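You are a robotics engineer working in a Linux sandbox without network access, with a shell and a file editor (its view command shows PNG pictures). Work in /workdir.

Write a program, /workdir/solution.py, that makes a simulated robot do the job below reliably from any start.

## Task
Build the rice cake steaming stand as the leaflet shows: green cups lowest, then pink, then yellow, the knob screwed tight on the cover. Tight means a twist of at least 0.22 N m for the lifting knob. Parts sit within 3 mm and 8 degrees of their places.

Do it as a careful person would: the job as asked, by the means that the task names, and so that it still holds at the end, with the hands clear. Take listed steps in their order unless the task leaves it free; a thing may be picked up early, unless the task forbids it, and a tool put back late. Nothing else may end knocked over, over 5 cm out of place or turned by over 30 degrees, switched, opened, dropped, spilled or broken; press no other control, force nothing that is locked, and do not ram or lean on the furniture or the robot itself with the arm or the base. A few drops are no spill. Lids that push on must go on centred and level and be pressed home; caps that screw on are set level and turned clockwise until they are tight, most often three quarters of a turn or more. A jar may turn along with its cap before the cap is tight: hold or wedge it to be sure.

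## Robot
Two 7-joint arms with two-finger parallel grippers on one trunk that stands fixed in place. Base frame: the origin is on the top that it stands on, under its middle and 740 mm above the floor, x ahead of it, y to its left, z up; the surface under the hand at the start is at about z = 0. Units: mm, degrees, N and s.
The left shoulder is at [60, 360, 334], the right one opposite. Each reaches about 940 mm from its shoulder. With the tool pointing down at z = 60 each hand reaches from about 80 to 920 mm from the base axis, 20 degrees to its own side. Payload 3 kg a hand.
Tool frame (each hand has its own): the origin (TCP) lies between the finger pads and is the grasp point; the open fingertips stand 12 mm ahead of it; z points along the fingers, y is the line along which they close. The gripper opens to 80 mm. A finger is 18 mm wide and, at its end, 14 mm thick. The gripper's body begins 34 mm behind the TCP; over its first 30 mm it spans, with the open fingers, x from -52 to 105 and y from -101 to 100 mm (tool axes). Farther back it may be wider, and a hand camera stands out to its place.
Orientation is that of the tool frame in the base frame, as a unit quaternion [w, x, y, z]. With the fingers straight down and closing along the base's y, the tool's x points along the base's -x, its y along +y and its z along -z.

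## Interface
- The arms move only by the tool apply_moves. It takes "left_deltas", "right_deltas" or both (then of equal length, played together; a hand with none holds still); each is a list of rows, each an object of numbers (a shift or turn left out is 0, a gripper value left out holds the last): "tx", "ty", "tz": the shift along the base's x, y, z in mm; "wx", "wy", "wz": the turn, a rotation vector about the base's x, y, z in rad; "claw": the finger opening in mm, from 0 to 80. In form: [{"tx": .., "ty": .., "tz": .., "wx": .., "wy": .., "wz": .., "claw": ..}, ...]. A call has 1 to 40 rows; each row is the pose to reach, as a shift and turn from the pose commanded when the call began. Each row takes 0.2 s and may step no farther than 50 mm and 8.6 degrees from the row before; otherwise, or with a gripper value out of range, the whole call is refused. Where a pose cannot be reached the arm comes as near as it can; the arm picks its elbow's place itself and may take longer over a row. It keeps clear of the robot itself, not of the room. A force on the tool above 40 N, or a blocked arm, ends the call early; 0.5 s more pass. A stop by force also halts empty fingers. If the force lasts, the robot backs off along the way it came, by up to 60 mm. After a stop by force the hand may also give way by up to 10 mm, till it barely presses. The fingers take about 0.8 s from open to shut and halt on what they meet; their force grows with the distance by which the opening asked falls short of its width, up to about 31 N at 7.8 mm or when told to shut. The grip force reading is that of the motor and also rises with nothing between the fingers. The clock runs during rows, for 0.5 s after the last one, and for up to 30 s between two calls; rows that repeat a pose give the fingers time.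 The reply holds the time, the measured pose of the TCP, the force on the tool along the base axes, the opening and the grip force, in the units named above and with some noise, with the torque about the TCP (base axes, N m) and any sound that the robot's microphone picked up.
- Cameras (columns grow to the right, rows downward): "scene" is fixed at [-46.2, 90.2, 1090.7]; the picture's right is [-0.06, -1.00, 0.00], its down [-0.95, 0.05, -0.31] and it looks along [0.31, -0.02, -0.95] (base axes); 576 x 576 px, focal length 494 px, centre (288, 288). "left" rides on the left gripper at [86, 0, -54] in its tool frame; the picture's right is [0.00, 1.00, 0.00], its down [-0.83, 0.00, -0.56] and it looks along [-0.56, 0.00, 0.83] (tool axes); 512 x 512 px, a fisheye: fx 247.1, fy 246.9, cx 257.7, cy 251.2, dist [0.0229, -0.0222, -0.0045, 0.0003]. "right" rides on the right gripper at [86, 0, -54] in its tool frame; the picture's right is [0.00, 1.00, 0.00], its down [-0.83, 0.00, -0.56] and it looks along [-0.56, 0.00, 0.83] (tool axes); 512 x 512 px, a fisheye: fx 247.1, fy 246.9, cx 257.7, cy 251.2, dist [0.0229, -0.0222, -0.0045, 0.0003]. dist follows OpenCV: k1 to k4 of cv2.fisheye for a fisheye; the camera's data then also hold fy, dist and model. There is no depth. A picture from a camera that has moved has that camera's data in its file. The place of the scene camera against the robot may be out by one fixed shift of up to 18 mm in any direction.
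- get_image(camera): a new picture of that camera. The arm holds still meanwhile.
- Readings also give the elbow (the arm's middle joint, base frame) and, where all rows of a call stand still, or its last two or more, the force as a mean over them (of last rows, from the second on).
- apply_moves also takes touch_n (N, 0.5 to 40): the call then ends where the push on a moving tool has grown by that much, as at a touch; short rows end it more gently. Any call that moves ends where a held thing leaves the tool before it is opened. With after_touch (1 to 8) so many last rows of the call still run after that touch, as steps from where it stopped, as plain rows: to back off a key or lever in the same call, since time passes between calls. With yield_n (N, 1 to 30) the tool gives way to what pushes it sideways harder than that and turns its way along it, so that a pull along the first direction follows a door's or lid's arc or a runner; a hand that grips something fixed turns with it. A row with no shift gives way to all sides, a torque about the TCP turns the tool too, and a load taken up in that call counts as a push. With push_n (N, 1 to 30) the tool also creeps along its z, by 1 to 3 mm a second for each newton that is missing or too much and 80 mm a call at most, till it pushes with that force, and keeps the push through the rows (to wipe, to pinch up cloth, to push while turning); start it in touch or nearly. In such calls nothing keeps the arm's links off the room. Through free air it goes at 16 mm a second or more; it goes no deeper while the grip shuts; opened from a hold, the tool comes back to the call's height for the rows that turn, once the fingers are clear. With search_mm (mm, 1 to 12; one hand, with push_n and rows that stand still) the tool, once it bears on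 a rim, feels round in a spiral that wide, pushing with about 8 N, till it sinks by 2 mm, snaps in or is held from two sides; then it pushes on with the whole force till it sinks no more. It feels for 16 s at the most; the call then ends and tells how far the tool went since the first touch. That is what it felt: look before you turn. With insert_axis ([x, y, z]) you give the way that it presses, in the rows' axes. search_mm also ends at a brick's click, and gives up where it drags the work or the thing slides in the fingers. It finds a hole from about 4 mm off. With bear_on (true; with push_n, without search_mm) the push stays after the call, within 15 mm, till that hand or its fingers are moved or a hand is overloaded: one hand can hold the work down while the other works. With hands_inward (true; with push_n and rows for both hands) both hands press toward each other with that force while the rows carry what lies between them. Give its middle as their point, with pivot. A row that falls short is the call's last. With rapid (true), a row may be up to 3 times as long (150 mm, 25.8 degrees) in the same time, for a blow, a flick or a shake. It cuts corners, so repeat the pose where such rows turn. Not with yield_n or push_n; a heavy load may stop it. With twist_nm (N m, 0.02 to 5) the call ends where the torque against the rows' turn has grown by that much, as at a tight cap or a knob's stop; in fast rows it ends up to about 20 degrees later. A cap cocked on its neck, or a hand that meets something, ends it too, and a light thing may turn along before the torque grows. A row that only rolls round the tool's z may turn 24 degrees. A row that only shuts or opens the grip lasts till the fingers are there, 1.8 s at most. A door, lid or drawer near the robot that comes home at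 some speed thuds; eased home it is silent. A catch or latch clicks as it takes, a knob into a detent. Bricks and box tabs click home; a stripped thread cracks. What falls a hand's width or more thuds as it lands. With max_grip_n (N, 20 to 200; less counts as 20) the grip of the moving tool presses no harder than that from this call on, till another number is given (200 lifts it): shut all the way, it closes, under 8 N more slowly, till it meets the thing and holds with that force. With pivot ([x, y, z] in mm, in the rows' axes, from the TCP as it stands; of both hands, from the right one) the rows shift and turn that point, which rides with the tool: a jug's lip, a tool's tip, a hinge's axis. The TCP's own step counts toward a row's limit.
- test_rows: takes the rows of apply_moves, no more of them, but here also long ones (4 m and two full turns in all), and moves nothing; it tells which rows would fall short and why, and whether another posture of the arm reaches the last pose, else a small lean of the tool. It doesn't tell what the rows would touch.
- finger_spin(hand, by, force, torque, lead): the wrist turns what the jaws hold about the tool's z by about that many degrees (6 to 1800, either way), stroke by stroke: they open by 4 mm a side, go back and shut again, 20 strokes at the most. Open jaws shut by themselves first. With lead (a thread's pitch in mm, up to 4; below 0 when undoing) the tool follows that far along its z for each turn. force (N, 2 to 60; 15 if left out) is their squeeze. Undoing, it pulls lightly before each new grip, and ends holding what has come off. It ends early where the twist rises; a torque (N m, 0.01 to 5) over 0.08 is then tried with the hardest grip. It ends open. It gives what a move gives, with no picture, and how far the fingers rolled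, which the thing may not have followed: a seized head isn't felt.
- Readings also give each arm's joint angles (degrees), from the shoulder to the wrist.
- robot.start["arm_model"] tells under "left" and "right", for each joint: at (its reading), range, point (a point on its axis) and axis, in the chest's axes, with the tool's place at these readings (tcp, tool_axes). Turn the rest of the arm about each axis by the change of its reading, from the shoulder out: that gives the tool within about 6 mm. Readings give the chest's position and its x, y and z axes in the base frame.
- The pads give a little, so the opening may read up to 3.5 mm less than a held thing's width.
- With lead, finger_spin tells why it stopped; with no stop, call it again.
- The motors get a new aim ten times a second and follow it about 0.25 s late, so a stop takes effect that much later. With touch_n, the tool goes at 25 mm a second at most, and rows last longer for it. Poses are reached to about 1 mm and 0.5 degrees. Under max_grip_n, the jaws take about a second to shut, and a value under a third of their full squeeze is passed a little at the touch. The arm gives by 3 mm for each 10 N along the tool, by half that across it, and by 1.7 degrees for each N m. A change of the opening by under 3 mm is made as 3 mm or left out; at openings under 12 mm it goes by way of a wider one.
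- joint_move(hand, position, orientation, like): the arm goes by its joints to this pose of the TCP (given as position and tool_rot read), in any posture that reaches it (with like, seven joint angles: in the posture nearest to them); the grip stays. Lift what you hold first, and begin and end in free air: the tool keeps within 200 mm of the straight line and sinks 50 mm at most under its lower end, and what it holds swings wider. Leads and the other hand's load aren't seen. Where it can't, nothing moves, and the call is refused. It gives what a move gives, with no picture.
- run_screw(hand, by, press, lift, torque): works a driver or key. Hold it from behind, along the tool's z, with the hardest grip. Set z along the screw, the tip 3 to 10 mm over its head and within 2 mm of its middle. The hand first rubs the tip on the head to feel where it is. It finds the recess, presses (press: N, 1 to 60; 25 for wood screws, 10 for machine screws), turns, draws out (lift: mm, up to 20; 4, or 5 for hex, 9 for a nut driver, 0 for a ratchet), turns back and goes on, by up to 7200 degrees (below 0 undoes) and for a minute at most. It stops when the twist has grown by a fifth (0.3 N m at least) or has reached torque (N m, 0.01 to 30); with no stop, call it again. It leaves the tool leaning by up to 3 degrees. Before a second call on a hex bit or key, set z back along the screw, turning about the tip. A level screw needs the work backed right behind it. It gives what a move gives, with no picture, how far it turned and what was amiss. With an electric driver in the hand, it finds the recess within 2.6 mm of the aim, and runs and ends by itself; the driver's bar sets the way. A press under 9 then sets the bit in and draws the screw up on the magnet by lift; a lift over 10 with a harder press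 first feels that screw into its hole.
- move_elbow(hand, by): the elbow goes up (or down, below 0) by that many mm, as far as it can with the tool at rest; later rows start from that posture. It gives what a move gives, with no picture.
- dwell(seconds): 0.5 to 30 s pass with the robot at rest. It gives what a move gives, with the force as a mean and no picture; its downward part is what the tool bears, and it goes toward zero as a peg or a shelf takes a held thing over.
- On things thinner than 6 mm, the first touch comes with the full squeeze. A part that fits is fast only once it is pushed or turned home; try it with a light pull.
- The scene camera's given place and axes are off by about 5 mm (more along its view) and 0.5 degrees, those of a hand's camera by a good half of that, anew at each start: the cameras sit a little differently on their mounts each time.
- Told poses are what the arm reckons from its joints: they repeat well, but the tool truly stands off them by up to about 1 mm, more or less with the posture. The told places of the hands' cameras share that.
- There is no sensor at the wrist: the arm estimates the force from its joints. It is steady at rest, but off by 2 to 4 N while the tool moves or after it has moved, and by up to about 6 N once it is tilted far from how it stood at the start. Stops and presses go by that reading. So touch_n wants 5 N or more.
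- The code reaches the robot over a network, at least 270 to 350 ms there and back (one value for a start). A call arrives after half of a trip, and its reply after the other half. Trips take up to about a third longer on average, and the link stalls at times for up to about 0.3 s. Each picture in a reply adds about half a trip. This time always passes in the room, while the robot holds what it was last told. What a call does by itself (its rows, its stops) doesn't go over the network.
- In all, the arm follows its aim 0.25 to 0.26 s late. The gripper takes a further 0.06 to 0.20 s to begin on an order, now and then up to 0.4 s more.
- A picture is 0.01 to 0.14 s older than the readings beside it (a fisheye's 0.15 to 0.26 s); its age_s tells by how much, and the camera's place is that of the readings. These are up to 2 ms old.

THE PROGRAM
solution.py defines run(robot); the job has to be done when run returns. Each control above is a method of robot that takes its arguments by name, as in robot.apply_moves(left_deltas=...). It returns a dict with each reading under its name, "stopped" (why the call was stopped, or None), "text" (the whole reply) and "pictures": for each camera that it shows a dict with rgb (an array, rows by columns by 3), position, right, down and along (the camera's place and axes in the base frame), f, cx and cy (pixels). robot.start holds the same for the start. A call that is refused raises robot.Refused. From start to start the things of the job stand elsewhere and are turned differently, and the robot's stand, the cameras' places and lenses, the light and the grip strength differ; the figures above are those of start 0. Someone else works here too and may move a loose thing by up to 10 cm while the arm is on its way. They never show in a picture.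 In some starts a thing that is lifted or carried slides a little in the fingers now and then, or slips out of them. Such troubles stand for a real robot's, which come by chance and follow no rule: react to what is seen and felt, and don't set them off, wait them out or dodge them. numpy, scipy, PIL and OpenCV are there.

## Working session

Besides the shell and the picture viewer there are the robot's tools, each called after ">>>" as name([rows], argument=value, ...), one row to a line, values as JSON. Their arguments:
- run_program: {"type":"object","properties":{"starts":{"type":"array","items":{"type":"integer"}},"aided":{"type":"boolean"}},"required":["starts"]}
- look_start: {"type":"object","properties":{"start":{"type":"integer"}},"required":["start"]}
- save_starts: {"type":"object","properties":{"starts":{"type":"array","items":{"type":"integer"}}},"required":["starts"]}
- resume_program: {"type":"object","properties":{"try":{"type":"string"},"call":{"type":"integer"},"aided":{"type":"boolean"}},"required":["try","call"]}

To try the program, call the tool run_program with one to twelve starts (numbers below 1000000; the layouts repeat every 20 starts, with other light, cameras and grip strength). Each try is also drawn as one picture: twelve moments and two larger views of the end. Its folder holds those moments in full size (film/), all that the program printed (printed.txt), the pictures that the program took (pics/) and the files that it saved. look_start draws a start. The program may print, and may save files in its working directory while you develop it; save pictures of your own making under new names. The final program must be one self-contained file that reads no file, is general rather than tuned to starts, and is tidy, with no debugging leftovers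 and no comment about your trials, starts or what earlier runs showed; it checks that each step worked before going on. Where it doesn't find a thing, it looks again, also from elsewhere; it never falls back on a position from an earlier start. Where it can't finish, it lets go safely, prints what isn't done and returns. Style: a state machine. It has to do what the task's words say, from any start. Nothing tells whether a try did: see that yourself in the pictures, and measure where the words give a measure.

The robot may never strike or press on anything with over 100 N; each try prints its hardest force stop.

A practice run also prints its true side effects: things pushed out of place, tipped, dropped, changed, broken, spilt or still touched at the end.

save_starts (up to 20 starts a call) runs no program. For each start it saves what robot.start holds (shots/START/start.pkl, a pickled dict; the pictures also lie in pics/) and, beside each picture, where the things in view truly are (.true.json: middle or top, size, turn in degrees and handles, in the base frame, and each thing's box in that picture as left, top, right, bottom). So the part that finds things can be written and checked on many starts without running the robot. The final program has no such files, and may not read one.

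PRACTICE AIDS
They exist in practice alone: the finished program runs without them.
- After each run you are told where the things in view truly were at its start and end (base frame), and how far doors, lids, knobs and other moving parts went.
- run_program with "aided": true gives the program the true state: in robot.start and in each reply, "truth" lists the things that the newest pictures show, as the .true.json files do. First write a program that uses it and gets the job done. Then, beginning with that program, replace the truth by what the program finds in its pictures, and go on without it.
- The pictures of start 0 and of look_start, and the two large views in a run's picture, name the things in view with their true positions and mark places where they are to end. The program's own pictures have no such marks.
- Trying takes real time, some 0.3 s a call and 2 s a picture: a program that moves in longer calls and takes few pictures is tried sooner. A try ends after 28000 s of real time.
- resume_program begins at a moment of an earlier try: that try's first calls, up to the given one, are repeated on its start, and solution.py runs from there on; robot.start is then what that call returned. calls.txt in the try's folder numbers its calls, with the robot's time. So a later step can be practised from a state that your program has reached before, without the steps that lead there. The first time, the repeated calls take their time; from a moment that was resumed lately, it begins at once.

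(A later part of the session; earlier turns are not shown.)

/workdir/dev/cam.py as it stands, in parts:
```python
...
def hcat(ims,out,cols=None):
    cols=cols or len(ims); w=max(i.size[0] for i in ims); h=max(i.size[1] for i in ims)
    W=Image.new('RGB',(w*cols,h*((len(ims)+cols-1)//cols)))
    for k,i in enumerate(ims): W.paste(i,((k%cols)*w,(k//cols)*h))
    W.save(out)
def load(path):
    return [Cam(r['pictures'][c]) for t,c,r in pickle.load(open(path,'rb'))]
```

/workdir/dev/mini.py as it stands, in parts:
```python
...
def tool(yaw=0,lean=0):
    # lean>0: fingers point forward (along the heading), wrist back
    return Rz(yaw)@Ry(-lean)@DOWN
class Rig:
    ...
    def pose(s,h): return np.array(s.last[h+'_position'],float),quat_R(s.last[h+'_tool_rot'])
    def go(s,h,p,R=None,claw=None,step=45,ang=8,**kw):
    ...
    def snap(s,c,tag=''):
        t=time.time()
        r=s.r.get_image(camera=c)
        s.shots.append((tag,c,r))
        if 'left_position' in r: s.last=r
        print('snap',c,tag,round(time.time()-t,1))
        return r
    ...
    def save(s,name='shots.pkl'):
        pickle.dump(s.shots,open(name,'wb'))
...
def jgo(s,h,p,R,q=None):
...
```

View /tmp/a.png

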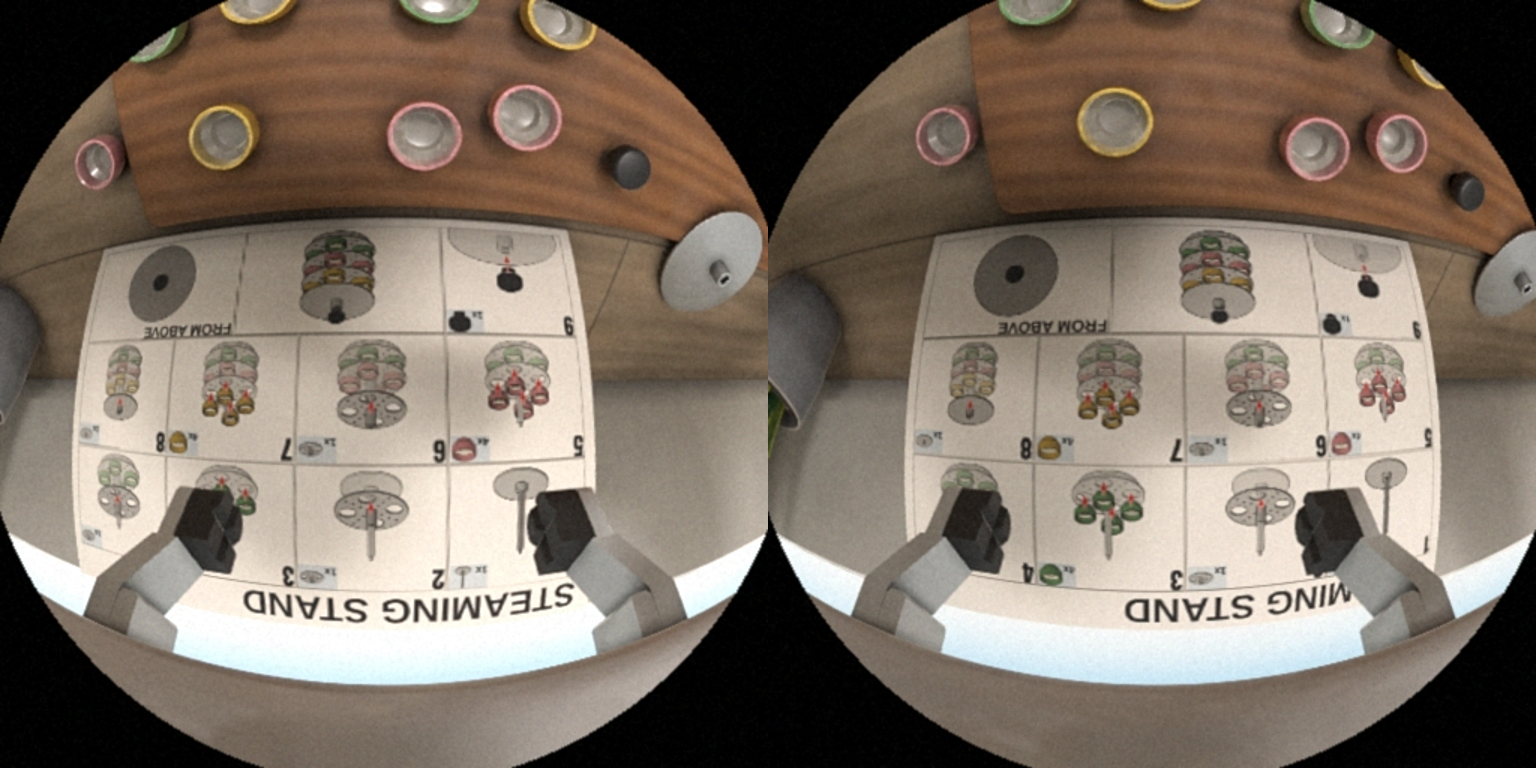

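```bash
cd /workdir/dev; python3 - <<'E'
import pickle,json,numpy as np,glob
for s in range(20):
    st=pickle.load(open(f'../shots/{s}/start.pkl','rb'))
    T={}
    for f in glob.glob(f'../shots/{s}/pics/*.true.json'):
        for t in json.load(open(f))['things']: T[(t['name'],tuple(t['centre']))]=t
    print(s,'L',st['left_position'],'R',st['right_position'],'sc',np.round(st['pictures']['scene']['position']),round(st['pictures']['scene']['f']))
    big=[f"{t['name'].split()[-1][:4]}({t['centre'][0]:.0f},{t['centre'][1]:.0f},{t['centre'][2]:.0f}){'/%d'%t['tilt'] if t['tilt'] else ''}" for t in T.values() if 'cup' not in t['name']]
    cups=[f"{t['name'][0]}({t['centre'][0]:.0f},{t['centre'][1]:.0f},{t['centre'][2]:.0f}){'/%d'%t['tilt'] if t['tilt'] else ''}" for t in T.values() if 'cup' in t['name']]
    print('   ',' '.join(big)); print('   ',len(cups),' '.join(cups))
E
```

```text
0 L [547.4, 169.0, 325.0] R [474.8, -237.1, 356.8] sc [ -46.   90. 1091.] 494
    tier(237,472,36) tier(514,481,36) tier(295,268,36) cove(552,220,23)/9
    12 g(378,-92,29) g(300,-92,29) g(373,-264,29) g(300,-22,29) p(455,-35,29) p(187,44,15) p(474,-97,29) p(459,-344,15) y(222,-109,29) y(465,-223,29) y(381,-20,29) y(370,-191,29)
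1 L [599.4, 264.6, 320.7] R [570.3, -201.8, 310.8] sc [-83.  12. 878.] 226
    tier(251,447,36) tier(495,458,36) tier(295,218,36) cove(494,221,25)
    12 g(505,-399,15) g(323,-135,29) g(496,-257,29) g(233,-354,29) p(430,-55,29) p(189,-104,15) p(373,-412,15) p(455,-163,29) y(245,-271,29) y(385,-298,29) y(503,-73,29) y(346,-224,29)
2 L [485.3, 2.9, 370.7] R [523.9, -407.8, 304.6] sc [ -28. -721.  784.] 606
    tier(243,320,36) tier(533,352,36) tier(295,118,36) cove(504,116,25)
    12 g(391,-211,29) g(191,-107,15) g(459,-487,16)/4 g(209,-480,16)/4 p(510,-292,29) p(266,-194,29) p(362,-446,29) p(454,-119,29) y(293,-278,29) y(460,-395,29) y(442,-327,29) y(341,-355,29)
3 L [583.3, 144.5, 301.3] R [505.0, -230.6, 362.5] sc [ -38. -110. 1045.] 549
    tier(279,385,36) tier(464,348,36) tier(295,218,36) cove(503,174,25)
    12 g(370,-163,29) g(232,-67,29) g(509,-251,29) g(197,-279,16)/4 p(455,-85,29) p(198,-186,16)/4 p(409,-403,15) p(431,-163,29) y(200,-354,19)/54 y(479,-308,29) y(370,-85,29) y(372,-278,29)
4 L [554.4, 143.3, 365.8] R [476.6, -322.2, 283.3] sc [  20.   26. 1130.] 569
    tier(250,441,36) tier(544,407,35)/10 tier(223,202,36) cove(492,189,25)
    12 g(392,-146,29) g(193,-58,19)/55 g(503,-387,16)/4 g(197,-272,16)/4 p(395,-389,16)/4 p(273,-288,29) p(390,-68,29) p(455,-163,29) y(235,-388,19)/54 y(455,-319,29) y(514,-129,29) y(370,-241,29)
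5 L [483.7, -40.2, 363.7] R [366.3, -569.3, 307.6] sc [ -11.   54. 1100.] 541
    tier(210,239,35)/11 tier(453,280,35)/10 tier(265,34,36) cove(527,27,25)
    12 g(350,-276,29) g(198,-173,16)/4 g(356,-606,15) g(182,-275,21)/90 p(455,-285,29) p(294,-507,29) p(415,-370,29) p(499,-357,29) y(192,-490,19)/54 y(494,-454,29) y(471,-561,29) y(347,-426,29)
6 L [596.6, 264.7, 325.4] R [591.1, -315.2, 340.2] sc [  17.  -47. 1083.] 478
    tier(278,452,36) tier(528,458,36) tier(218,270,36) cove(496,273,25)
    12 g(475,37,29) g(198,19,16)/4 g(502,-194,29) g(219,-257,29) p(434,-52,29) p(307,-169,29) p(370,-269,29) p(404,-367,15) y(238,-53,29) y(502,-309,29) y(350,-35,29) y(370,-191,29)
7 L [365.9, 511.2, 350.3] R [609.5, 32.4, 346.4] sc [  32.   24. 1106.] 590
    tier(204,608,34)/10 tier(529,596,36) tier(295,418,36) cove(457,418,25)
    12 g(429,26,29) g(187,179,15) g(370,-185,19)/56 g(283,-189,20)/40 p(373,134,29) p(198,-150,16)/4 p(474,-197,15) p(460,96,29) y(232,28,29) y(435,-60,29) y(457,187,29) y(370,-41,29)
8 L [602.7, 89.7, 308.1] R [418.3, -390.1, 351.1] sc [ -30. -720.  779.] 548
    tier(295,287,36) tier(546,272,34)/10 tier(295,118,36) cove(517,90,25)
    12 g(467,-507,15) g(228,-176,29) g(455,-341,29) g(308,-400,29) p(464,-163,29) p(192,-400,15) p(380,-458,29) p(488,-255,29) y(250,-330,29) y(389,-378,29) y(348,-208,29) y(386,-289,29)
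9 L [549.4, 110.2, 366.5] R [552.4, -362.0, 320.3] sc [-85.  -4. 876.] 244
    tier(233,343,36) tier(457,287,36) tier(295,118,36) cove(551,69,23)/9
    12 g(396,-493,15) g(199,-189,19)/55 g(462,-307,29) g(223,-433,29) p(485,-163,29) p(196,-265,19)/54 p(370,-419,29) p(383,-252,29) y(304,-277,29) y(487,-462,29) y(387,-154,29) y(385,-329,29)
10 L [547.9, 24.7, 344.5] R [436.3, -431.8, 374.0] sc [  79.  -40. 1101.] 554
    tier(239,300,36) tier(457,287,36) tier(295,118,36) cove(523,62,25)
    12 g(370,-263,29) g(192,-248,15) g(375,-409,29) g(247,-448,29) p(474,-183,29) p(282,-358,29) p(375,-488,16)/4 p(473,-270,29) y(298,-218,29) y(449,-360,29) y(394,-164,29) y(352,-337,29)
11 L [643.0, 199.8, 373.9] R [491.2, -209.4, 304.9] sc [ 27. 811. 656.] 568
    tier(265,440,36) tier(447,428,36) tier(295,218,36) cove(513,150,25)
    12 g(496,-311,29) g(223,-115,29) g(371,-411,15) g(300,-281,29) p(463,-47,29) p(199,-291,19)/55 p(474,-232,29) p(482,-143,29) y(199,-366,16)/4 y(422,-324,29) y(363,-62,29) y(370,-241,29)
12 L [529.1, 49.4, 370.8] R [456.1, -339.8, 290.5] sc [-85.  -0. 876.] 256
    tier(242,322,36) tier(545,310,35)/10 tier(224,110,36) cove(457,118,25)
    12 g(375,-371,29) g(186,-163,15) g(455,-290,29) g(193,-253,15) p(508,-154,29) p(259,-169,29) p(359,-456,29) p(439,-196,29) y(242,-382,29) y(485,-441,29) y(425,-115,29) y(460,-366,29)
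13 L [478.5, 199.7, 313.0] R [458.8, -241.9, 350.9] sc [ -28.   -6. 1056.] 547
    tier(295,387,36) tier(497,401,36) tier(295,218,36) cove(552,218,23)/9
    12 g(340,-86,29) g(198,2,16)/4 g(438,-328,29) g(199,-131,19)/55 p(413,-85,29) p(261,-299,29) p(418,-416,15) p(497,-13,29) y(288,-183,29) y(357,-399,15) y(471,-159,29) y(370,-241,29)
14 L [554.1, 202.9, 355.1] R [590.0, -318.1, 364.1] sc [ -15.  -43. 1082.] 518
    tier(285,380,36) tier(541,351,35)/11 tier(295,168,36) cove(520,148,25)
    12 g(350,-228,29) g(193,-144,19)/55 g(448,-297,29) g(304,-438,16)/4 p(447,-194,29) p(199,-334,19)/54 p(481,-437,16)/4 p(457,-68,29) y(247,-245,29) y(377,-303,29) y(371,-442,19)/55 y(340,-111,29)
15 L [618.1, 223.7, 358.3] R [557.5, -255.9, 357.7] sc [ -47.   23. 1095.] 464
    tier(237,443,36) tier(478,391,36) tier(216,215,36) cove(556,152,22)/9
    12 g(401,-140,29) g(288,-253,29) g(366,-392,15) g(191,-359,19)/55 p(433,-60,29) p(274,-339,29) p(461,-397,15) p(473,-124,29) y(237,-99,29) y(443,-273,29) y(366,-69,29) y(349,-277,29)
16 L [492.2, 386.4, 280.6] R [647.7, -120.7, 334.8] sc [  15.   32. 1099.] 510
    tier(224,537,36) tier(493,503,36) tier(295,318,36) cove(513,298,25)
    12 g(425,-241,29) g(261,-21,29) g(395,38,29) g(236,-287,19)/54 p(484,2,29) p(252,-176,29) p(342,-243,29) p(403,-306,15) y(193,63,19)/55 y(493,-220,29) y(460,-65,29) y(370,-141,29)
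17 L [652.1, 123.5, 281.2] R [481.7, -342.6, 351.7] sc [ -11.   64. 1100.] 532
    tier(210,289,35)/11 tier(516,358,36) tier(295,118,36) cove(518,93,25)
    12 g(423,-116,29) g(282,-332,29) g(458,-364,29) g(315,-487,20)/38 p(501,-127,29) p(186,-216,15) p(404,-460,29) p(455,-263,29) y(197,-374,20)/38 y(482,-461,29) y(370,-185,29) y(367,-289,29)
18 L [676.8, 173.7, 338.3] R [594.2, -264.0, 277.8] sc [  16.   75. 1113.] 565
    tier(251,456,36) tier(496,392,36) tier(309,266,36) cove(491,181,25)
    12 g(444,-145,29) g(270,-105,29) g(369,-388,16)/4 g(192,-71,15) p(442,-14,29) p(198,-316,16)/4 p(370,-319,29) p(366,-83,29) y(188,89,15) y(456,-385,19)/54 y(468,-236,29) y(376,-164,29)
19 L [656.0, 38.4, 288.6] R [442.6, -403.5, 350.7] sc [  66. -763.  776.] 553
    tier(255,378,35)/10 tier(507,328,36) tier(205,158,35)/10 cove(514,101,25)
    12 g(433,-127,29) g(231,-178,29) g(497,-356,29) g(285,-419,29) p(400,-191,29) p(200,-467,16)/4 p(425,-493,15) p(361,-270,29) y(248,-351,29) y(455,-419,29) y(357,-413,29) y(432,-324,29)
```

```bash
cd /workdir/dev; python3 - <<'E'
import pickle,numpy as np
from PIL import Image
from cam import *
from meas import quat_R,mounted
S=pickle.load(open('../runs/004_start0/shots.pkl','rb'))
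print(S[0][2].keys(), S[0][2]['pictures']['left'].keys())
print(open('../runs/004_start0/printed.txt').read()[:2500])
ims=[Image.fromarray(S[i][2]['pictures'][S[i][1]]['rgb']).resize((640,640),Image.BICUBIC) for i in (0,1,2,3,4,5)]
hcat(ims,'/tmp/a.png',3)
E
```

```text
dict_keys(['stopped', 'text', 'taken', 'truth', 'pictures']) dict_keys(['position', 'right', 'down', 'along', 'f', 'cx', 'cy', 'fy', 'dist', 'model', 'age_s', 'rgb'])
jgo right [ 400 -120  300] err [-0.3 -0.2 -0.5] 0.16 None [ 19.7 -21.3  15.1 145.4   6.6  55.4  30. ] [19.5, -21.4, 15.3, 145.5, 6.6, 55.4, 30.1] F [0.0, -0.3, 0.2] t 1.3 0.8
clock: 1.3
left_position: [547.3, 169.2, 324.9]
left_tool_rot: [-0.001, 0.001, 1.0, 0.0]
left_wrist_force: [-0.1, 0.2, 0.4]
left_wrist_torque: [-0.03, -0.02, -0.01]
left_finger_gap: 80.1
left_finger_force: 0.1
left_joint angles: [16.9, -3.6, 4.4, 123.9, 0.3, 59.8, 21.1]
left_elbow: [117.0, 336.0, 654.9]
right_position: [399.7, -120.2, 299.5]
right_tool_rot: [0.001, 0.0, 1.0, -0.001]
right_wrist_force: [0.0, -0.3, 0.2]
right_wrist_torque: [0.21, -0.12, -0.23]
right_finger_gap: 80.1
right_finger_force: 0.0
right_joint angles: [19.5, -21.4, 15.3, 145.5, 6.6, 55.4, 30.1]
right_elbow: [14.1, -353.0, 656.9]
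chest position: [-0.0, 0.1, 333.8]
chest axes: [[1.0, 0.0, 0.0], [0.0, 1.0, 0.0], [0.0, 0.0, 1.0]]
jgo left [400 130 300] err [0.  0.  0.2] 0.25 None [ 16.5 -27.3   9.8 154.8  44.7  47.4 -94. ] [18.1, -27.2, 8.3, 154.9, 44.3, 46.8, -93.5] F [3.2, -0.3, 1.7] t 5.1 2.0
snap left gripper side 1.1
jgo left [400 100 280] err [-0.1  0.2  0.2] 0.15 None [  14.1  -22.6   14.6  154.9   63.9   45.6 -108. ] [13.7, -22.7, 14.9, 154.9, 64.1, 45.8, -108.2] F [2.2, 0.6, 4.2] t 7.2 1.0
snap left gripper side 0.8
jgo left [400 130 300] err [0.  0.3 0.4] 0.32 None [ 10.4 -27.8  15.5 154.4  47.6  49.4 -96. ] [9.2, -28.0, 16.6, 154.3, 48.1, 49.9, -96.6] F [0.2, -2.6, 0.2] t 9.2 0.9
jgo right [ 400 -120  300] err [ 0.  -0.1  0. ] 0.23 None [-22.6 -35.5  54.1 143.7  31.9  62.9 100. ] [-21.3, -34.6, 53.1, 143.9, 30.9, 62.3, 100.9] F [-0.4, -1.1, -0.6] t 11.9 1.5
snap left gripper back 0.9
go right [ 400 -120  300] err [ 0.  -0.1 -0.1] 0.16 None [-21.3, -34.6, 53.1, 143.9, 30.9, 62.3, 100.8] [] F [-0.2, -0.6, -0.8] t 14.2 1.1
go right [ 400 -120  300] err [ 0.  -0.1 -0.1] 0.0 None [-21.3, -34.6, 53.1, 143.9, 30.9, 62.3, 100.8] [] F [-0.2, -0.6, -0.8] t 15.2 0.6
snap left gripper back 0.8
snap right claw 20 0.8
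go right [ 400 -120  300] err [ 0.  -0.1 -0.1] 0.0 None [-21.3, -34.6, 53.1, 143.9, 30.9, 62.3, 100.8] [] F [-0.3, -0.6, -0.8] t 17.8 0.9
go right [ 400 -120  300] err [ 0.  -0.1 -0.1] 0.0 None [-21.3, -34.6, 53.1, 143.9, 30.9, 62.3, 100.8] [] F [-0.2, -0.6, -0.8] t 18.9 0.7
snap right claw 0 0.8
go right [ 400 -120  300] err [0.  0.8 0.5] 0.0 None [-21.3, -34.6, 53.1, 143.8, 30.8, 62.4, 100.9] [] F [-0.3, -0.5, -0.4] t 21.3 1.1
jgo right [ 450 -300  300] err [ 0.   0.2 -0.1] 0.28 None [-21.6 -28.2  29.3 
```

View /tmp/a.png

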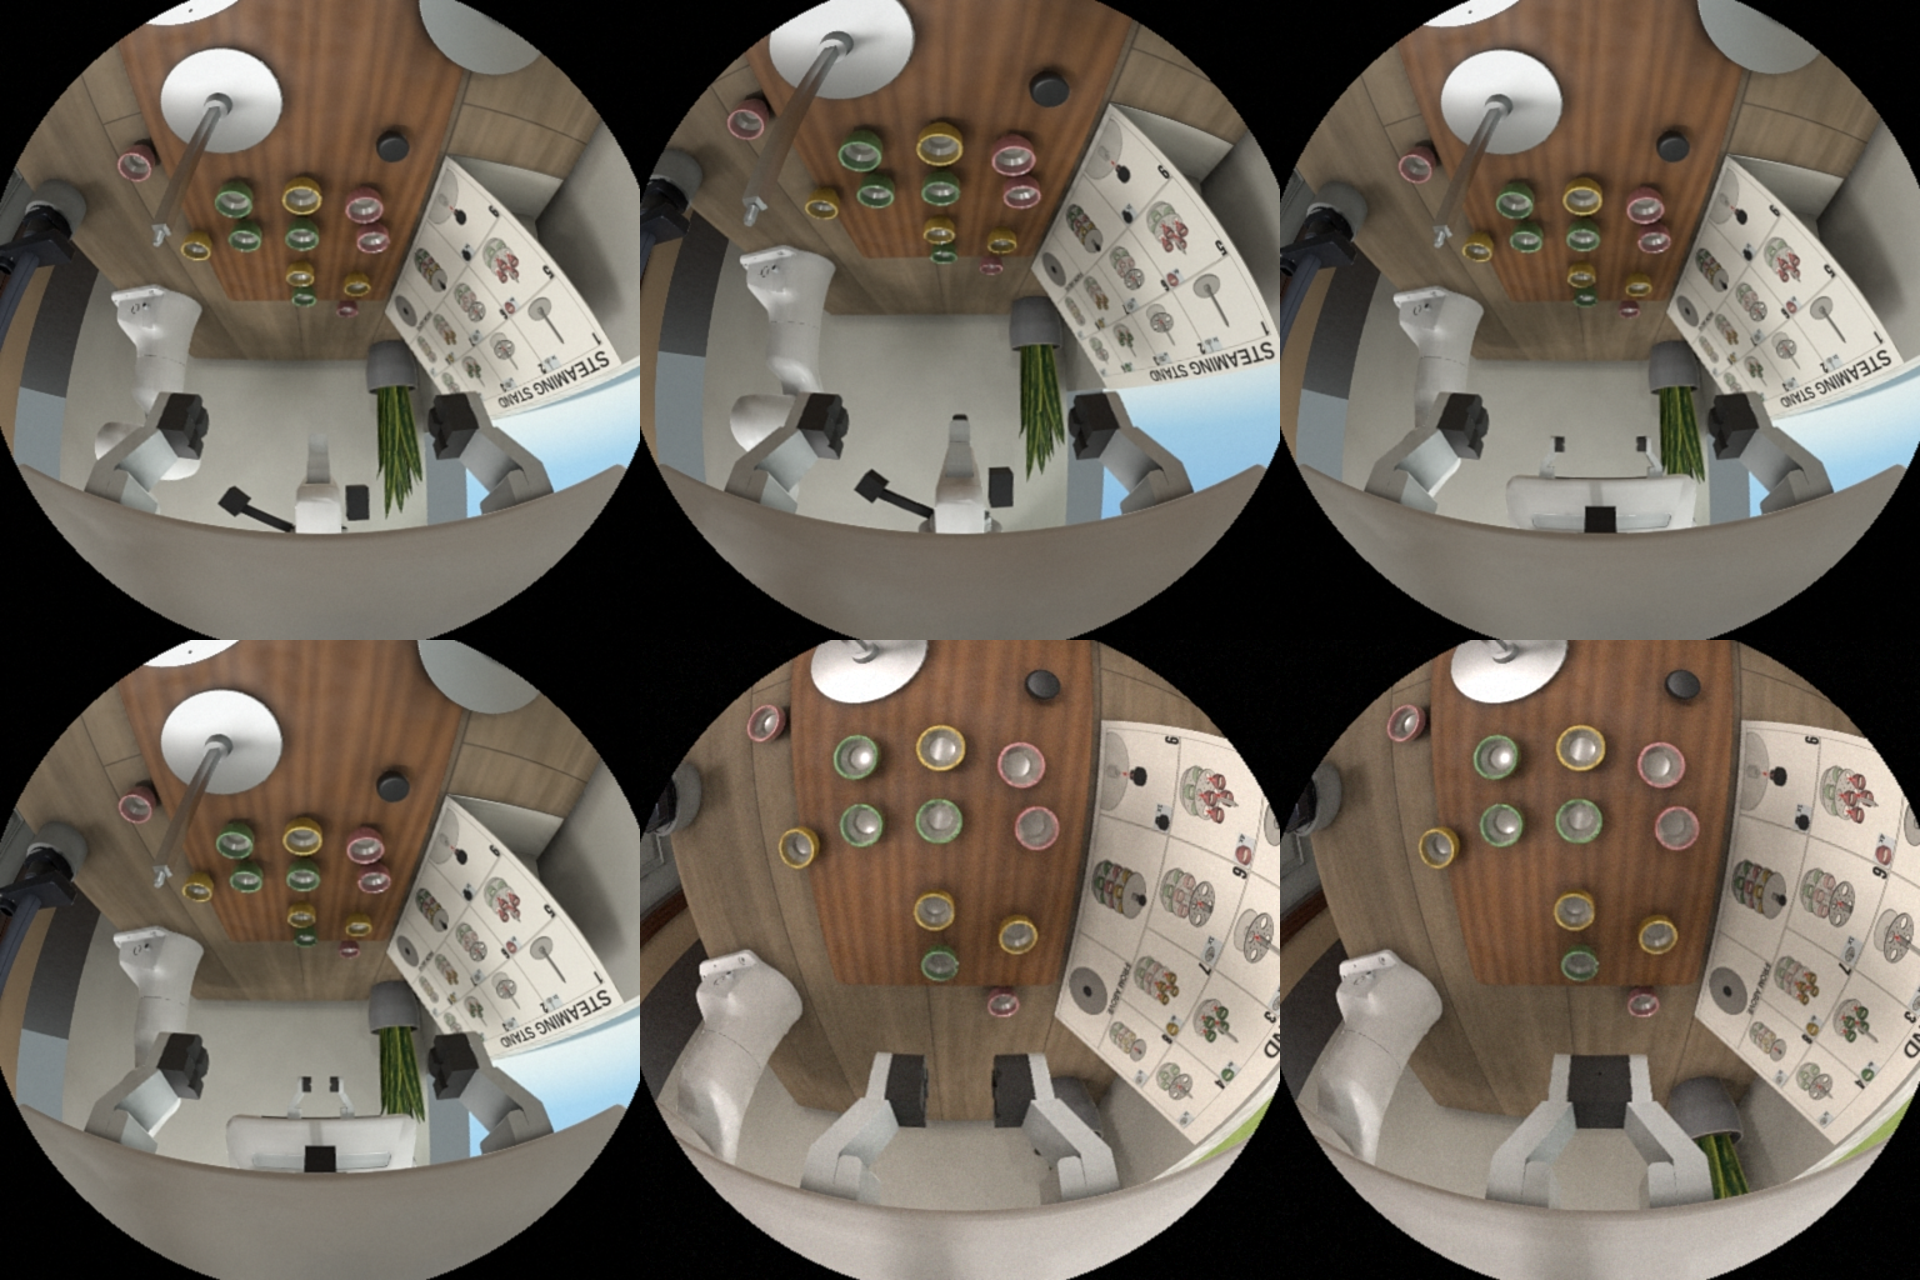

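```bash
cd /workdir; cat dev/ik.py dev/mini.py > solution.py; cat >> solution.py <<'E'

def run(robot):
    g=Rig(robot)
    for h,sg in (('left',1),('right',-1)):
        p,R=g.pose(h)
        g.go(h,[min(p[0],460),p[1]+sg*40,max(p[2],340)])
    for h,sg in (('left',1),('right',-1)):
        g.jgo(h,[430,sg*520,330],tool(0,-10)); g.snap(h,'survey')
    for h,sg in (('left',1),('right',-1)):
        for y in (320,110):
            g.jgo(h,[430,sg*y,330],tool(0,-10)); g.snap(h,'survey')
        g.jgo(h,[400,sg*520,400],tool(0,0))
    g.snap('scene','scene')
    g.save()
E
```

```text
(no output)
```

>>> run_program(starts=[0,1,2,3,4,5,6,7,8,9], aided=true)

```text
start 0: the program ran to its end; ended at 25 s after 17 calls; force stops 0; side effects: none; picture: runs/008_start0/film.png
truly, at the start (base frame, mm): steaming tier middle [237.0, 472.0, 36.0], turned 118.0 degrees; green cake cup middle [378.0, -92.0, 29.0], turned -105.0 degrees; green cake cup middle [300.0, -92.0, 29.0], turned -91.0 degrees; green cake cup middle [373.0, -264.0, 29.0], turned -146.0 degrees; green cake cup middle [300.0, -22.0, 29.0], turned -12.0 degrees; steaming tier middle [514.0, 481.0, 36.0], turned 32.0 degrees; pink cake cup middle [455.0, -35.0, 29.0], turned -90.0 degrees; pink cake cup middle [187.0, 44.0, 15.0], turned -175.0 degrees; pink cake cup middle [474.0, -97.0, 29.0], turned 84.0 degrees; pink cake cup middle [459.0, -344.0, 15.0], turned 64.0 degrees; steaming tier middle [295.0, 268.0, 36.0], turned -90.0 degrees; yellow cake cup middle [222.0, -109.0, 29.0], turned 70.0 degrees; yellow cake cup middle [465.0, -223.0, 29.0], turned -60.0 degrees; yellow cake cup middle [381.0, -20.0, 29.0], turned 43.0 degrees; yellow cake cup middle [370.0,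 -191.0, 29.0], turned -90.0 degrees; drip cover middle [552.0, 220.0, 23.0], turned -30.0 degrees
truly, at the end (base frame, mm): steaming tier middle [237.0, 472.0, 36.0], turned 118.0 degrees; green cake cup middle [378.0, -92.0, 29.0], turned -105.0 degrees; green cake cup middle [300.0, -92.0, 29.0], turned -91.0 degrees; green cake cup middle [373.0, -264.0, 29.0], turned -146.0 degrees; green cake cup middle [300.0, -22.0, 29.0], turned -12.0 degrees; steaming tier middle [514.0, 481.0, 36.0], turned 32.0 degrees; pink cake cup middle [455.0, -35.0, 29.0], turned -90.0 degrees; pink cake cup middle [187.0, 44.0, 15.0], turned -175.0 degrees; pink cake cup middle [474.0, -97.0, 29.0], turned 84.0 degrees; pink cake cup middle [459.0, -344.0, 15.0], turned 64.0 degrees; steaming tier middle [295.0, 268.0, 36.0], turned -90.0 degrees; yellow cake cup middle [222.0, -109.0, 29.0], turned 70.0 degrees; yellow cake cup middle [465.0, -223.0, 29.0], turned -60.0 degrees; yellow cake cup middle [381.0, -20.0, 29.0], turned 43.0 degrees; yellow cake cup middle [370.0, -191.0, 29.0], turned -90.0 degrees; drip cover middle [552.0, 220.0, 23.0], turned -30.0 degrees
go left [460. 209. 340.] err [-0.3  0.1 -0.2] 0.16 None [16.6, -21.2, 3.8, 139.8, 1.6, 61.4, 19.3] [] F [1.8, -0.9, 1.0] t 1.5 1.0
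go right [ 460.  -276.9  356.7] err [-0.9 -0.9 -0.1] 0.16 None [3.8, -26.0, 7.1, 141.3, 3.6, 64.5, 8.5] [] F [1.5, -0.3, 0.3] t 2.5 0.7
jgo left [430 520 330] err [ 0.1 -0.9 -0.1] 0.29 None [-21.1 -19.4  -0.6 138.   -4.1  70.8 -20. ] [-19.9, -19.5, -1.7, 138.1, -4.3, 70.7, -19.6] F [0.6, -1.3, -0.3] t 5.4 1.8
snap left survey 1.3
jgo right [ 430 -520  330] err [0.8 0.8 0.1] 0.17 None [-21.1 -19.4  -0.6 138.   -4.1  70.8 -20. ] [-20.2, -19.4, -1.4, 138.0, -4.3, 70.7, -19.7] F [0.1, 0.6, 0.3] t 8.5 1.7
snap right survey 1.3
jgo left [430 320 330] err [0.3 0.6 0.2] 0.27 None [  1.9 -24.7   3.5 142.5   2.4  72.1   4. ] [1.7, -24.8, 3.6, 142.6, 2.5, 72.0, 4.0] F [1.9, 1.3, 0.8] t 11.5 1.6
snap left survey 1.2
jgo left [430 110 330] err [-0.2 -0.2  0.2] 0.39 None [ 22.4 -12.4   9.1 131.1   7.6  69.9  28. ] [21.2, -12.4, 10.3, 131.0, 7.5, 70.1, 27.9] F [1.1, 1.2, 1.4] t 13.8 1.2
snap left survey 1.0
jgo left [400 520 400] err [ 0.1  1.2 -0.3] 0.26 None [-22.5 -33.1  -2.3 140.6  -1.3  72.5 -24. ] [-21.6, -32.9, -3.2, 140.4, -1.8, 72.7, -23.7] F [2.5, -1.9, 0.3] t 16.8 1.6
jgo right [ 430 -320  330] err [-0.3 -0.7 -0.2] 0.13 None [  1.9 -24.7   3.5 142.5   2.4  72.1   4. ] [1.7, -24.8, 3.6, 142.7, 2.4, 72.0, 3.9] F [0.5, -0.1, -0.9] t 19.3 1.6
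snap right survey 0.9
jgo right [ 430 -110  330] err [-0.6 -0.2 -0.2] 0.39 None [ 22.4 -12.4   9.1 131.1   7.6  69.9  28. ] [21.6, -12.4, 10.0, 131.1, 7.4, 70.0, 28.0] F [-0.4, -0.9, 1.0] t 21.5 1.1
snap right survey 1.2
jgo right [ 400 -520  400] err [-0.1 -0.7  0.2] 0.38 None [-22.5 -33.1  -2.3 140.6  -1.3  72.5 -24. ] [-21.6, -33.1, -3.2, 140.5, -1.7, 72.5, -23.5] F [-0.5, 0.0, -0.2] t 24.4 1.7
snap scene scene 1.2

start 1: the program ran to its end; ended at 26 s after 17 calls; force stops 0; side effects: none; picture: runs/008_start1/film.png
truly, at the start (base frame, mm): steaming tier middle [251.0, 447.0, 36.0], turned 29.0 degrees; green cake cup middle [505.0, -399.0, 15.0], turned -160.0 degrees; green cake cup middle [323.0, -135.0, 29.0], turned 143.0 degrees; green cake cup middle [496.0, -257.0, 29.0], turned -154.0 degrees; green cake cup middle [233.0, -354.0, 29.0], turned -146.0 degrees; steaming tier middle [495.0, 458.0, 36.0], turned 155.0 degrees; pink cake cup middle [430.0, -55.0, 29.0], turned -16.0 degrees; pink cake cup middle [189.0, -104.0, 15.0], turned -15.0 degrees; pink cake cup middle [373.0, -412.0, 15.0], turned -173.0 degrees; pink cake cup middle [455.0, -163.0, 29.0], turned -90.0 degrees; steaming tier middle [295.0, 218.0, 36.0], turned -90.0 degrees; yellow cake cup middle [245.0, -271.0, 29.0], turned -165.0 degrees; yellow cake cup middle [385.0, -298.0, 29.0], turned -46.0 degrees; yellow cake cup middle [503.0, -73.0, 29.0], turned -101.0 degrees; yellow cake cup middle [346.0, -224.0, 29.0], turned -73.0 degrees; drip cover middle [494.0, 221.0, 25.0], turned -113.0 degrees
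truly, at the end (base frame, mm): steaming tier middle [251.0, 447.0, 36.0], turned 29.0 degrees; green cake cup middle [505.0, -399.0, 15.0], turned -160.0 degrees; green cake cup middle [323.0, -135.0, 29.0], turned 143.0 degrees; green cake cup middle [496.0, -257.0, 29.0], turned -154.0 degrees; green cake cup middle [233.0, -354.0, 29.0], turned -146.0 degrees; steaming tier middle [495.0, 458.0, 36.0], turned 155.0 degrees; pink cake cup middle [430.0, -55.0, 29.0], turned -16.0 degrees; pink cake cup middle [189.0, -104.0, 15.0], turned -15.0 degrees; pink cake cup middle [373.0, -412.0, 15.0], turned -173.0 degrees; pink cake cup middle [455.0, -163.0, 29.0], turned -90.0 degrees; steaming tier middle [295.0, 218.0, 36.0], turned -90.0 degrees; yellow cake cup middle [245.0, -271.0, 29.0], turned -165.0 degrees; yellow cake cup middle [385.0, -298.0, 29.0], turned -46.0 degrees; yellow cake cup middle [503.0, -73.0, 29.0], turned -101.0 degrees; yellow cake cup middle [346.0, -224.0, 29.0], turned -73.0 degrees; drip cover middle [494.0, 221.0, 25.0], turned -113.0 degrees
go left [460.  304.6 340. ] err [ 0.5 -0.6  0.2] 0.11 None [4.5, -25.5, 3.2, 143.4, 1.6, 62.1, 6.7] [] F [0.4, 0.4, 0.3] t 2.3 1.4
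     ['head pan, tilt: [8.6, 59.8]']
go right [ 460.  -241.8  340. ] err [ 0.2  0.3 -0.3] 0.26 None [12.5, -23.2, 3.7, 141.6, 1.7, 61.3, 15.0] [] F [1.3, 0.8, -0.7] t 3.7 0.9
     ['head pan, tilt: [8.6, 59.8]']
jgo left [430 520 330] err [1.  0.  0.3] 0.36 None [-21.1 -19.4  -0.6 138.   -4.1  70.8 -20. ] [-20.1, -19.2, -1.6, 137.7, -4.1, 70.9, -19.8] F [1.5, 0.7, 0.1] t 5.5 1.1
snap left survey 1.1
jgo right [ 430 -520  330] err [0.5 0.2 0.2] 0.23 None [-21.1 -19.4  -0.6 138.   -4.1  70.8 -20. ] [-20.2, -19.3, -1.4, 137.9, -4.4, 70.8, -19.5] F [0.6, -0.7, -0.2] t 8.8 1.7
snap right survey 0.9
jgo left [430 320 330] err [0.2 0.7 0.4] 0.16 None [  1.9 -24.7   3.5 142.5   2.4  72.1   4. ] [1.7, -24.7, 3.5, 142.5, 2.6, 72.2, 3.9] F [1.1, 1.6, 0.0] t 11.7 1.7
snap left survey 1.0
jgo left [430 110 330] err [ 0.1 -0.3 -0.1] 0.26 None [ 22.4 -12.4   9.1 131.1   7.6  69.9  28. ] [21.5, -12.4, 10.0, 131.0, 7.5, 70.0, 28.0] F [0.7, 0.7, 0.1] t 13.9 1.1
snap left survey 1.0
jgo left [400 520 400] err [ 0.3 -0.3 -0.2] 0.16 None [-22.5 -33.1  -2.3 140.6  -1.3  72.5 -24. ] [-21.4, -33.1, -3.2, 140.6, -1.7, 72.4, -23.5] F [-0.6, 0.7, 0.8] t 17.5 1.8
jgo right [ 430 -320  330] err [ 0.4 -0.7 -0.2] 0.23 None [  1.9 -24.7   3.5 142.5   2.4  72.1   4. ] [1.8, -24.6, 3.5, 142.5, 2.4, 72.1, 4.1] F [1.2, -1.0, -0.3] t 19.9 1.6
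snap right survey 0.8
jgo right [ 430 -110  330] err [-0.1  0.1  0. ] 0.41 None [ 22.4 -12.4   9.1 131.1   7.6  69.9  28. ] [21.6, -12.3, 10.0, 131.0, 7.5, 70.1, 28.2] F [-1.0, -0.2, -0.3] t 22.3 1.2
snap right survey 0.9
jgo right [ 400 -520  400] err [-0.2 -0.9 -0.2] 0.16 None [-22.5 -33.1  -2.3 140.6  -1.3  72.5 -24. ] [-21.7, -33.2, -3.1, 140.6, -1.6, 72.4, -23.8] F [1.9, -0.4, -0.7] t 25.2 1.6
snap scene scene 0.9

start 2: the program ran to its end; ended at 24 s after 17 calls; force stops 0; side effects: none; picture: runs/008_start2/film.png
truly, at the start (base frame, mm): steaming tier middle [243.0, 320.0, 36.0], turned 79.0 degrees; green cake cup middle [391.0, -211.0, 29.0], turned 97.0 degrees; green cake cup middle [191.0, -107.0, 15.0], turned -162.0 degrees; green cake cup middle [459.0, -487.0, 16.0], turned 7.0 degrees; green cake cup middle [209.0, -480.0, 16.0], turned -69.0 degrees; steaming tier middle [533.0, 352.0, 36.0], turned 127.0 degrees; pink cake cup middle [510.0, -292.0, 29.0], turned 11.0 degrees; pink cake cup middle [266.0, -194.0, 29.0], turned 144.0 degrees; pink cake cup middle [362.0, -446.0, 29.0], turned 51.0 degrees; pink cake cup middle [454.0, -119.0, 29.0], turned -163.0 degrees; steaming tier middle [295.0, 118.0, 36.0], turned -90.0 degrees; yellow cake cup middle [293.0, -278.0, 29.0], turned -147.0 degrees; yellow cake cup middle [460.0, -395.0, 29.0], turned -75.0 degrees; yellow cake cup middle [442.0, -327.0, 29.0], turned -66.0 degrees; yellow cake cup middle [341.0, -355.0, 29.0], turned -159.0 degrees; drip cover middle [504.0, 116.0, 25.0], turned 89.0 degrees
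truly, at the end (base frame, mm): steaming tier middle [243.0, 320.0, 36.0], turned 79.0 degrees; green cake cup middle [391.0, -211.0, 29.0], turned 97.0 degrees; green cake cup middle [191.0, -107.0, 15.0], turned -162.0 degrees; green cake cup middle [459.0, -487.0, 16.0], turned 7.0 degrees; green cake cup middle [209.0, -480.0, 16.0], turned -69.0 degrees; steaming tier middle [533.0, 352.0, 36.0], turned 127.0 degrees; pink cake cup middle [510.0, -292.0, 29.0], turned 11.0 degrees; pink cake cup middle [266.0, -194.0, 29.0], turned 144.0 degrees; pink cake cup middle [362.0, -446.0, 29.0], turned 51.0 degrees; pink cake cup middle [454.0, -119.0, 29.0], turned -163.0 degrees; steaming tier middle [295.0, 118.0, 36.0], turned -90.0 degrees; yellow cake cup middle [293.0, -278.0, 29.0], turned -147.0 degrees; yellow cake cup middle [460.0, -395.0, 29.0], turned -75.0 degrees; yellow cake cup middle [442.0, -327.0, 29.0], turned -66.0 degrees; yellow cake cup middle [341.0, -355.0, 29.0], turned -159.0 degrees; drip cover middle [504.0, 116.0, 25.0], turned 89.0 degrees
go left [460.   42.9 370.7] err [-0.4  0.4 -0.1] 0.16 None [32.5, -8.1, 5.6, 122.1, 0.9, 65.9, 37.7] [] F [1.1, 0.6, -1.0] t 1.1 0.8
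go right [ 460.  -447.7  340. ] err [-0.1 -0.1  0.3] 0.0 None [-9.9, -24.5, -2.3, 142.7, -1.1, 61.8, -11.4] [] F [1.5, 0.3, -1.5] t 3.2 1.2
jgo left [430 520 330] err [-0.4 -0.1  0. ] 0.12 None [-21.1 -19.4  -0.6 138.   -4.1  70.8 -20. ] [-20.0, -19.4, -1.6, 138.0, -4.4, 70.8, -19.8] F [-0.7, 0.1, 0.5] t 5.9 1.7
snap left survey 1.0
jgo right [ 430 -520  330] err [ 0.7  0.3 -0.5] 0.32 None [-13.7 -19.6  -7.5 137.9  -6.4  71.  -18. ] [-14.0, -19.4, -7.3, 137.9, -6.0, 70.9, -18.4] F [0.1, -0.2, -0.8] t 7.9 0.9
snap right survey 0.9
jgo left [430 320 330] err [ 0.2 -0.6 -0.2] 0.16 None [  1.9 -24.7   3.5 142.5   2.4  72.1   4. ] [2.0, -24.6, 3.5, 142.5, 2.3, 72.1, 4.0] F [-0.8, 1.4, 0.3] t 10.2 1.2
snap left survey 1.0
jgo left [430 110 330] err [ 0.   0.  -0.5] 0.33 None [ 22.4 -12.4   9.1 131.1   7.6  69.9  28. ] [22.0, -12.5, 9.6, 131.2, 7.3, 69.8, 28.2] F [-0.1, 1.6, 0.0] t 12.4 1.1
snap left survey 1.1
jgo left [400 520 400] err [ 0.   0.2 -0.1] 0.11 None [-22.5 -33.1  -2.3 140.6  -1.3  72.5 -24. ] [-21.6, -33.1, -3.1, 140.5, -1.7, 72.5, -23.6] F [-0.8, -0.3, 1.2] t 15.4 1.5
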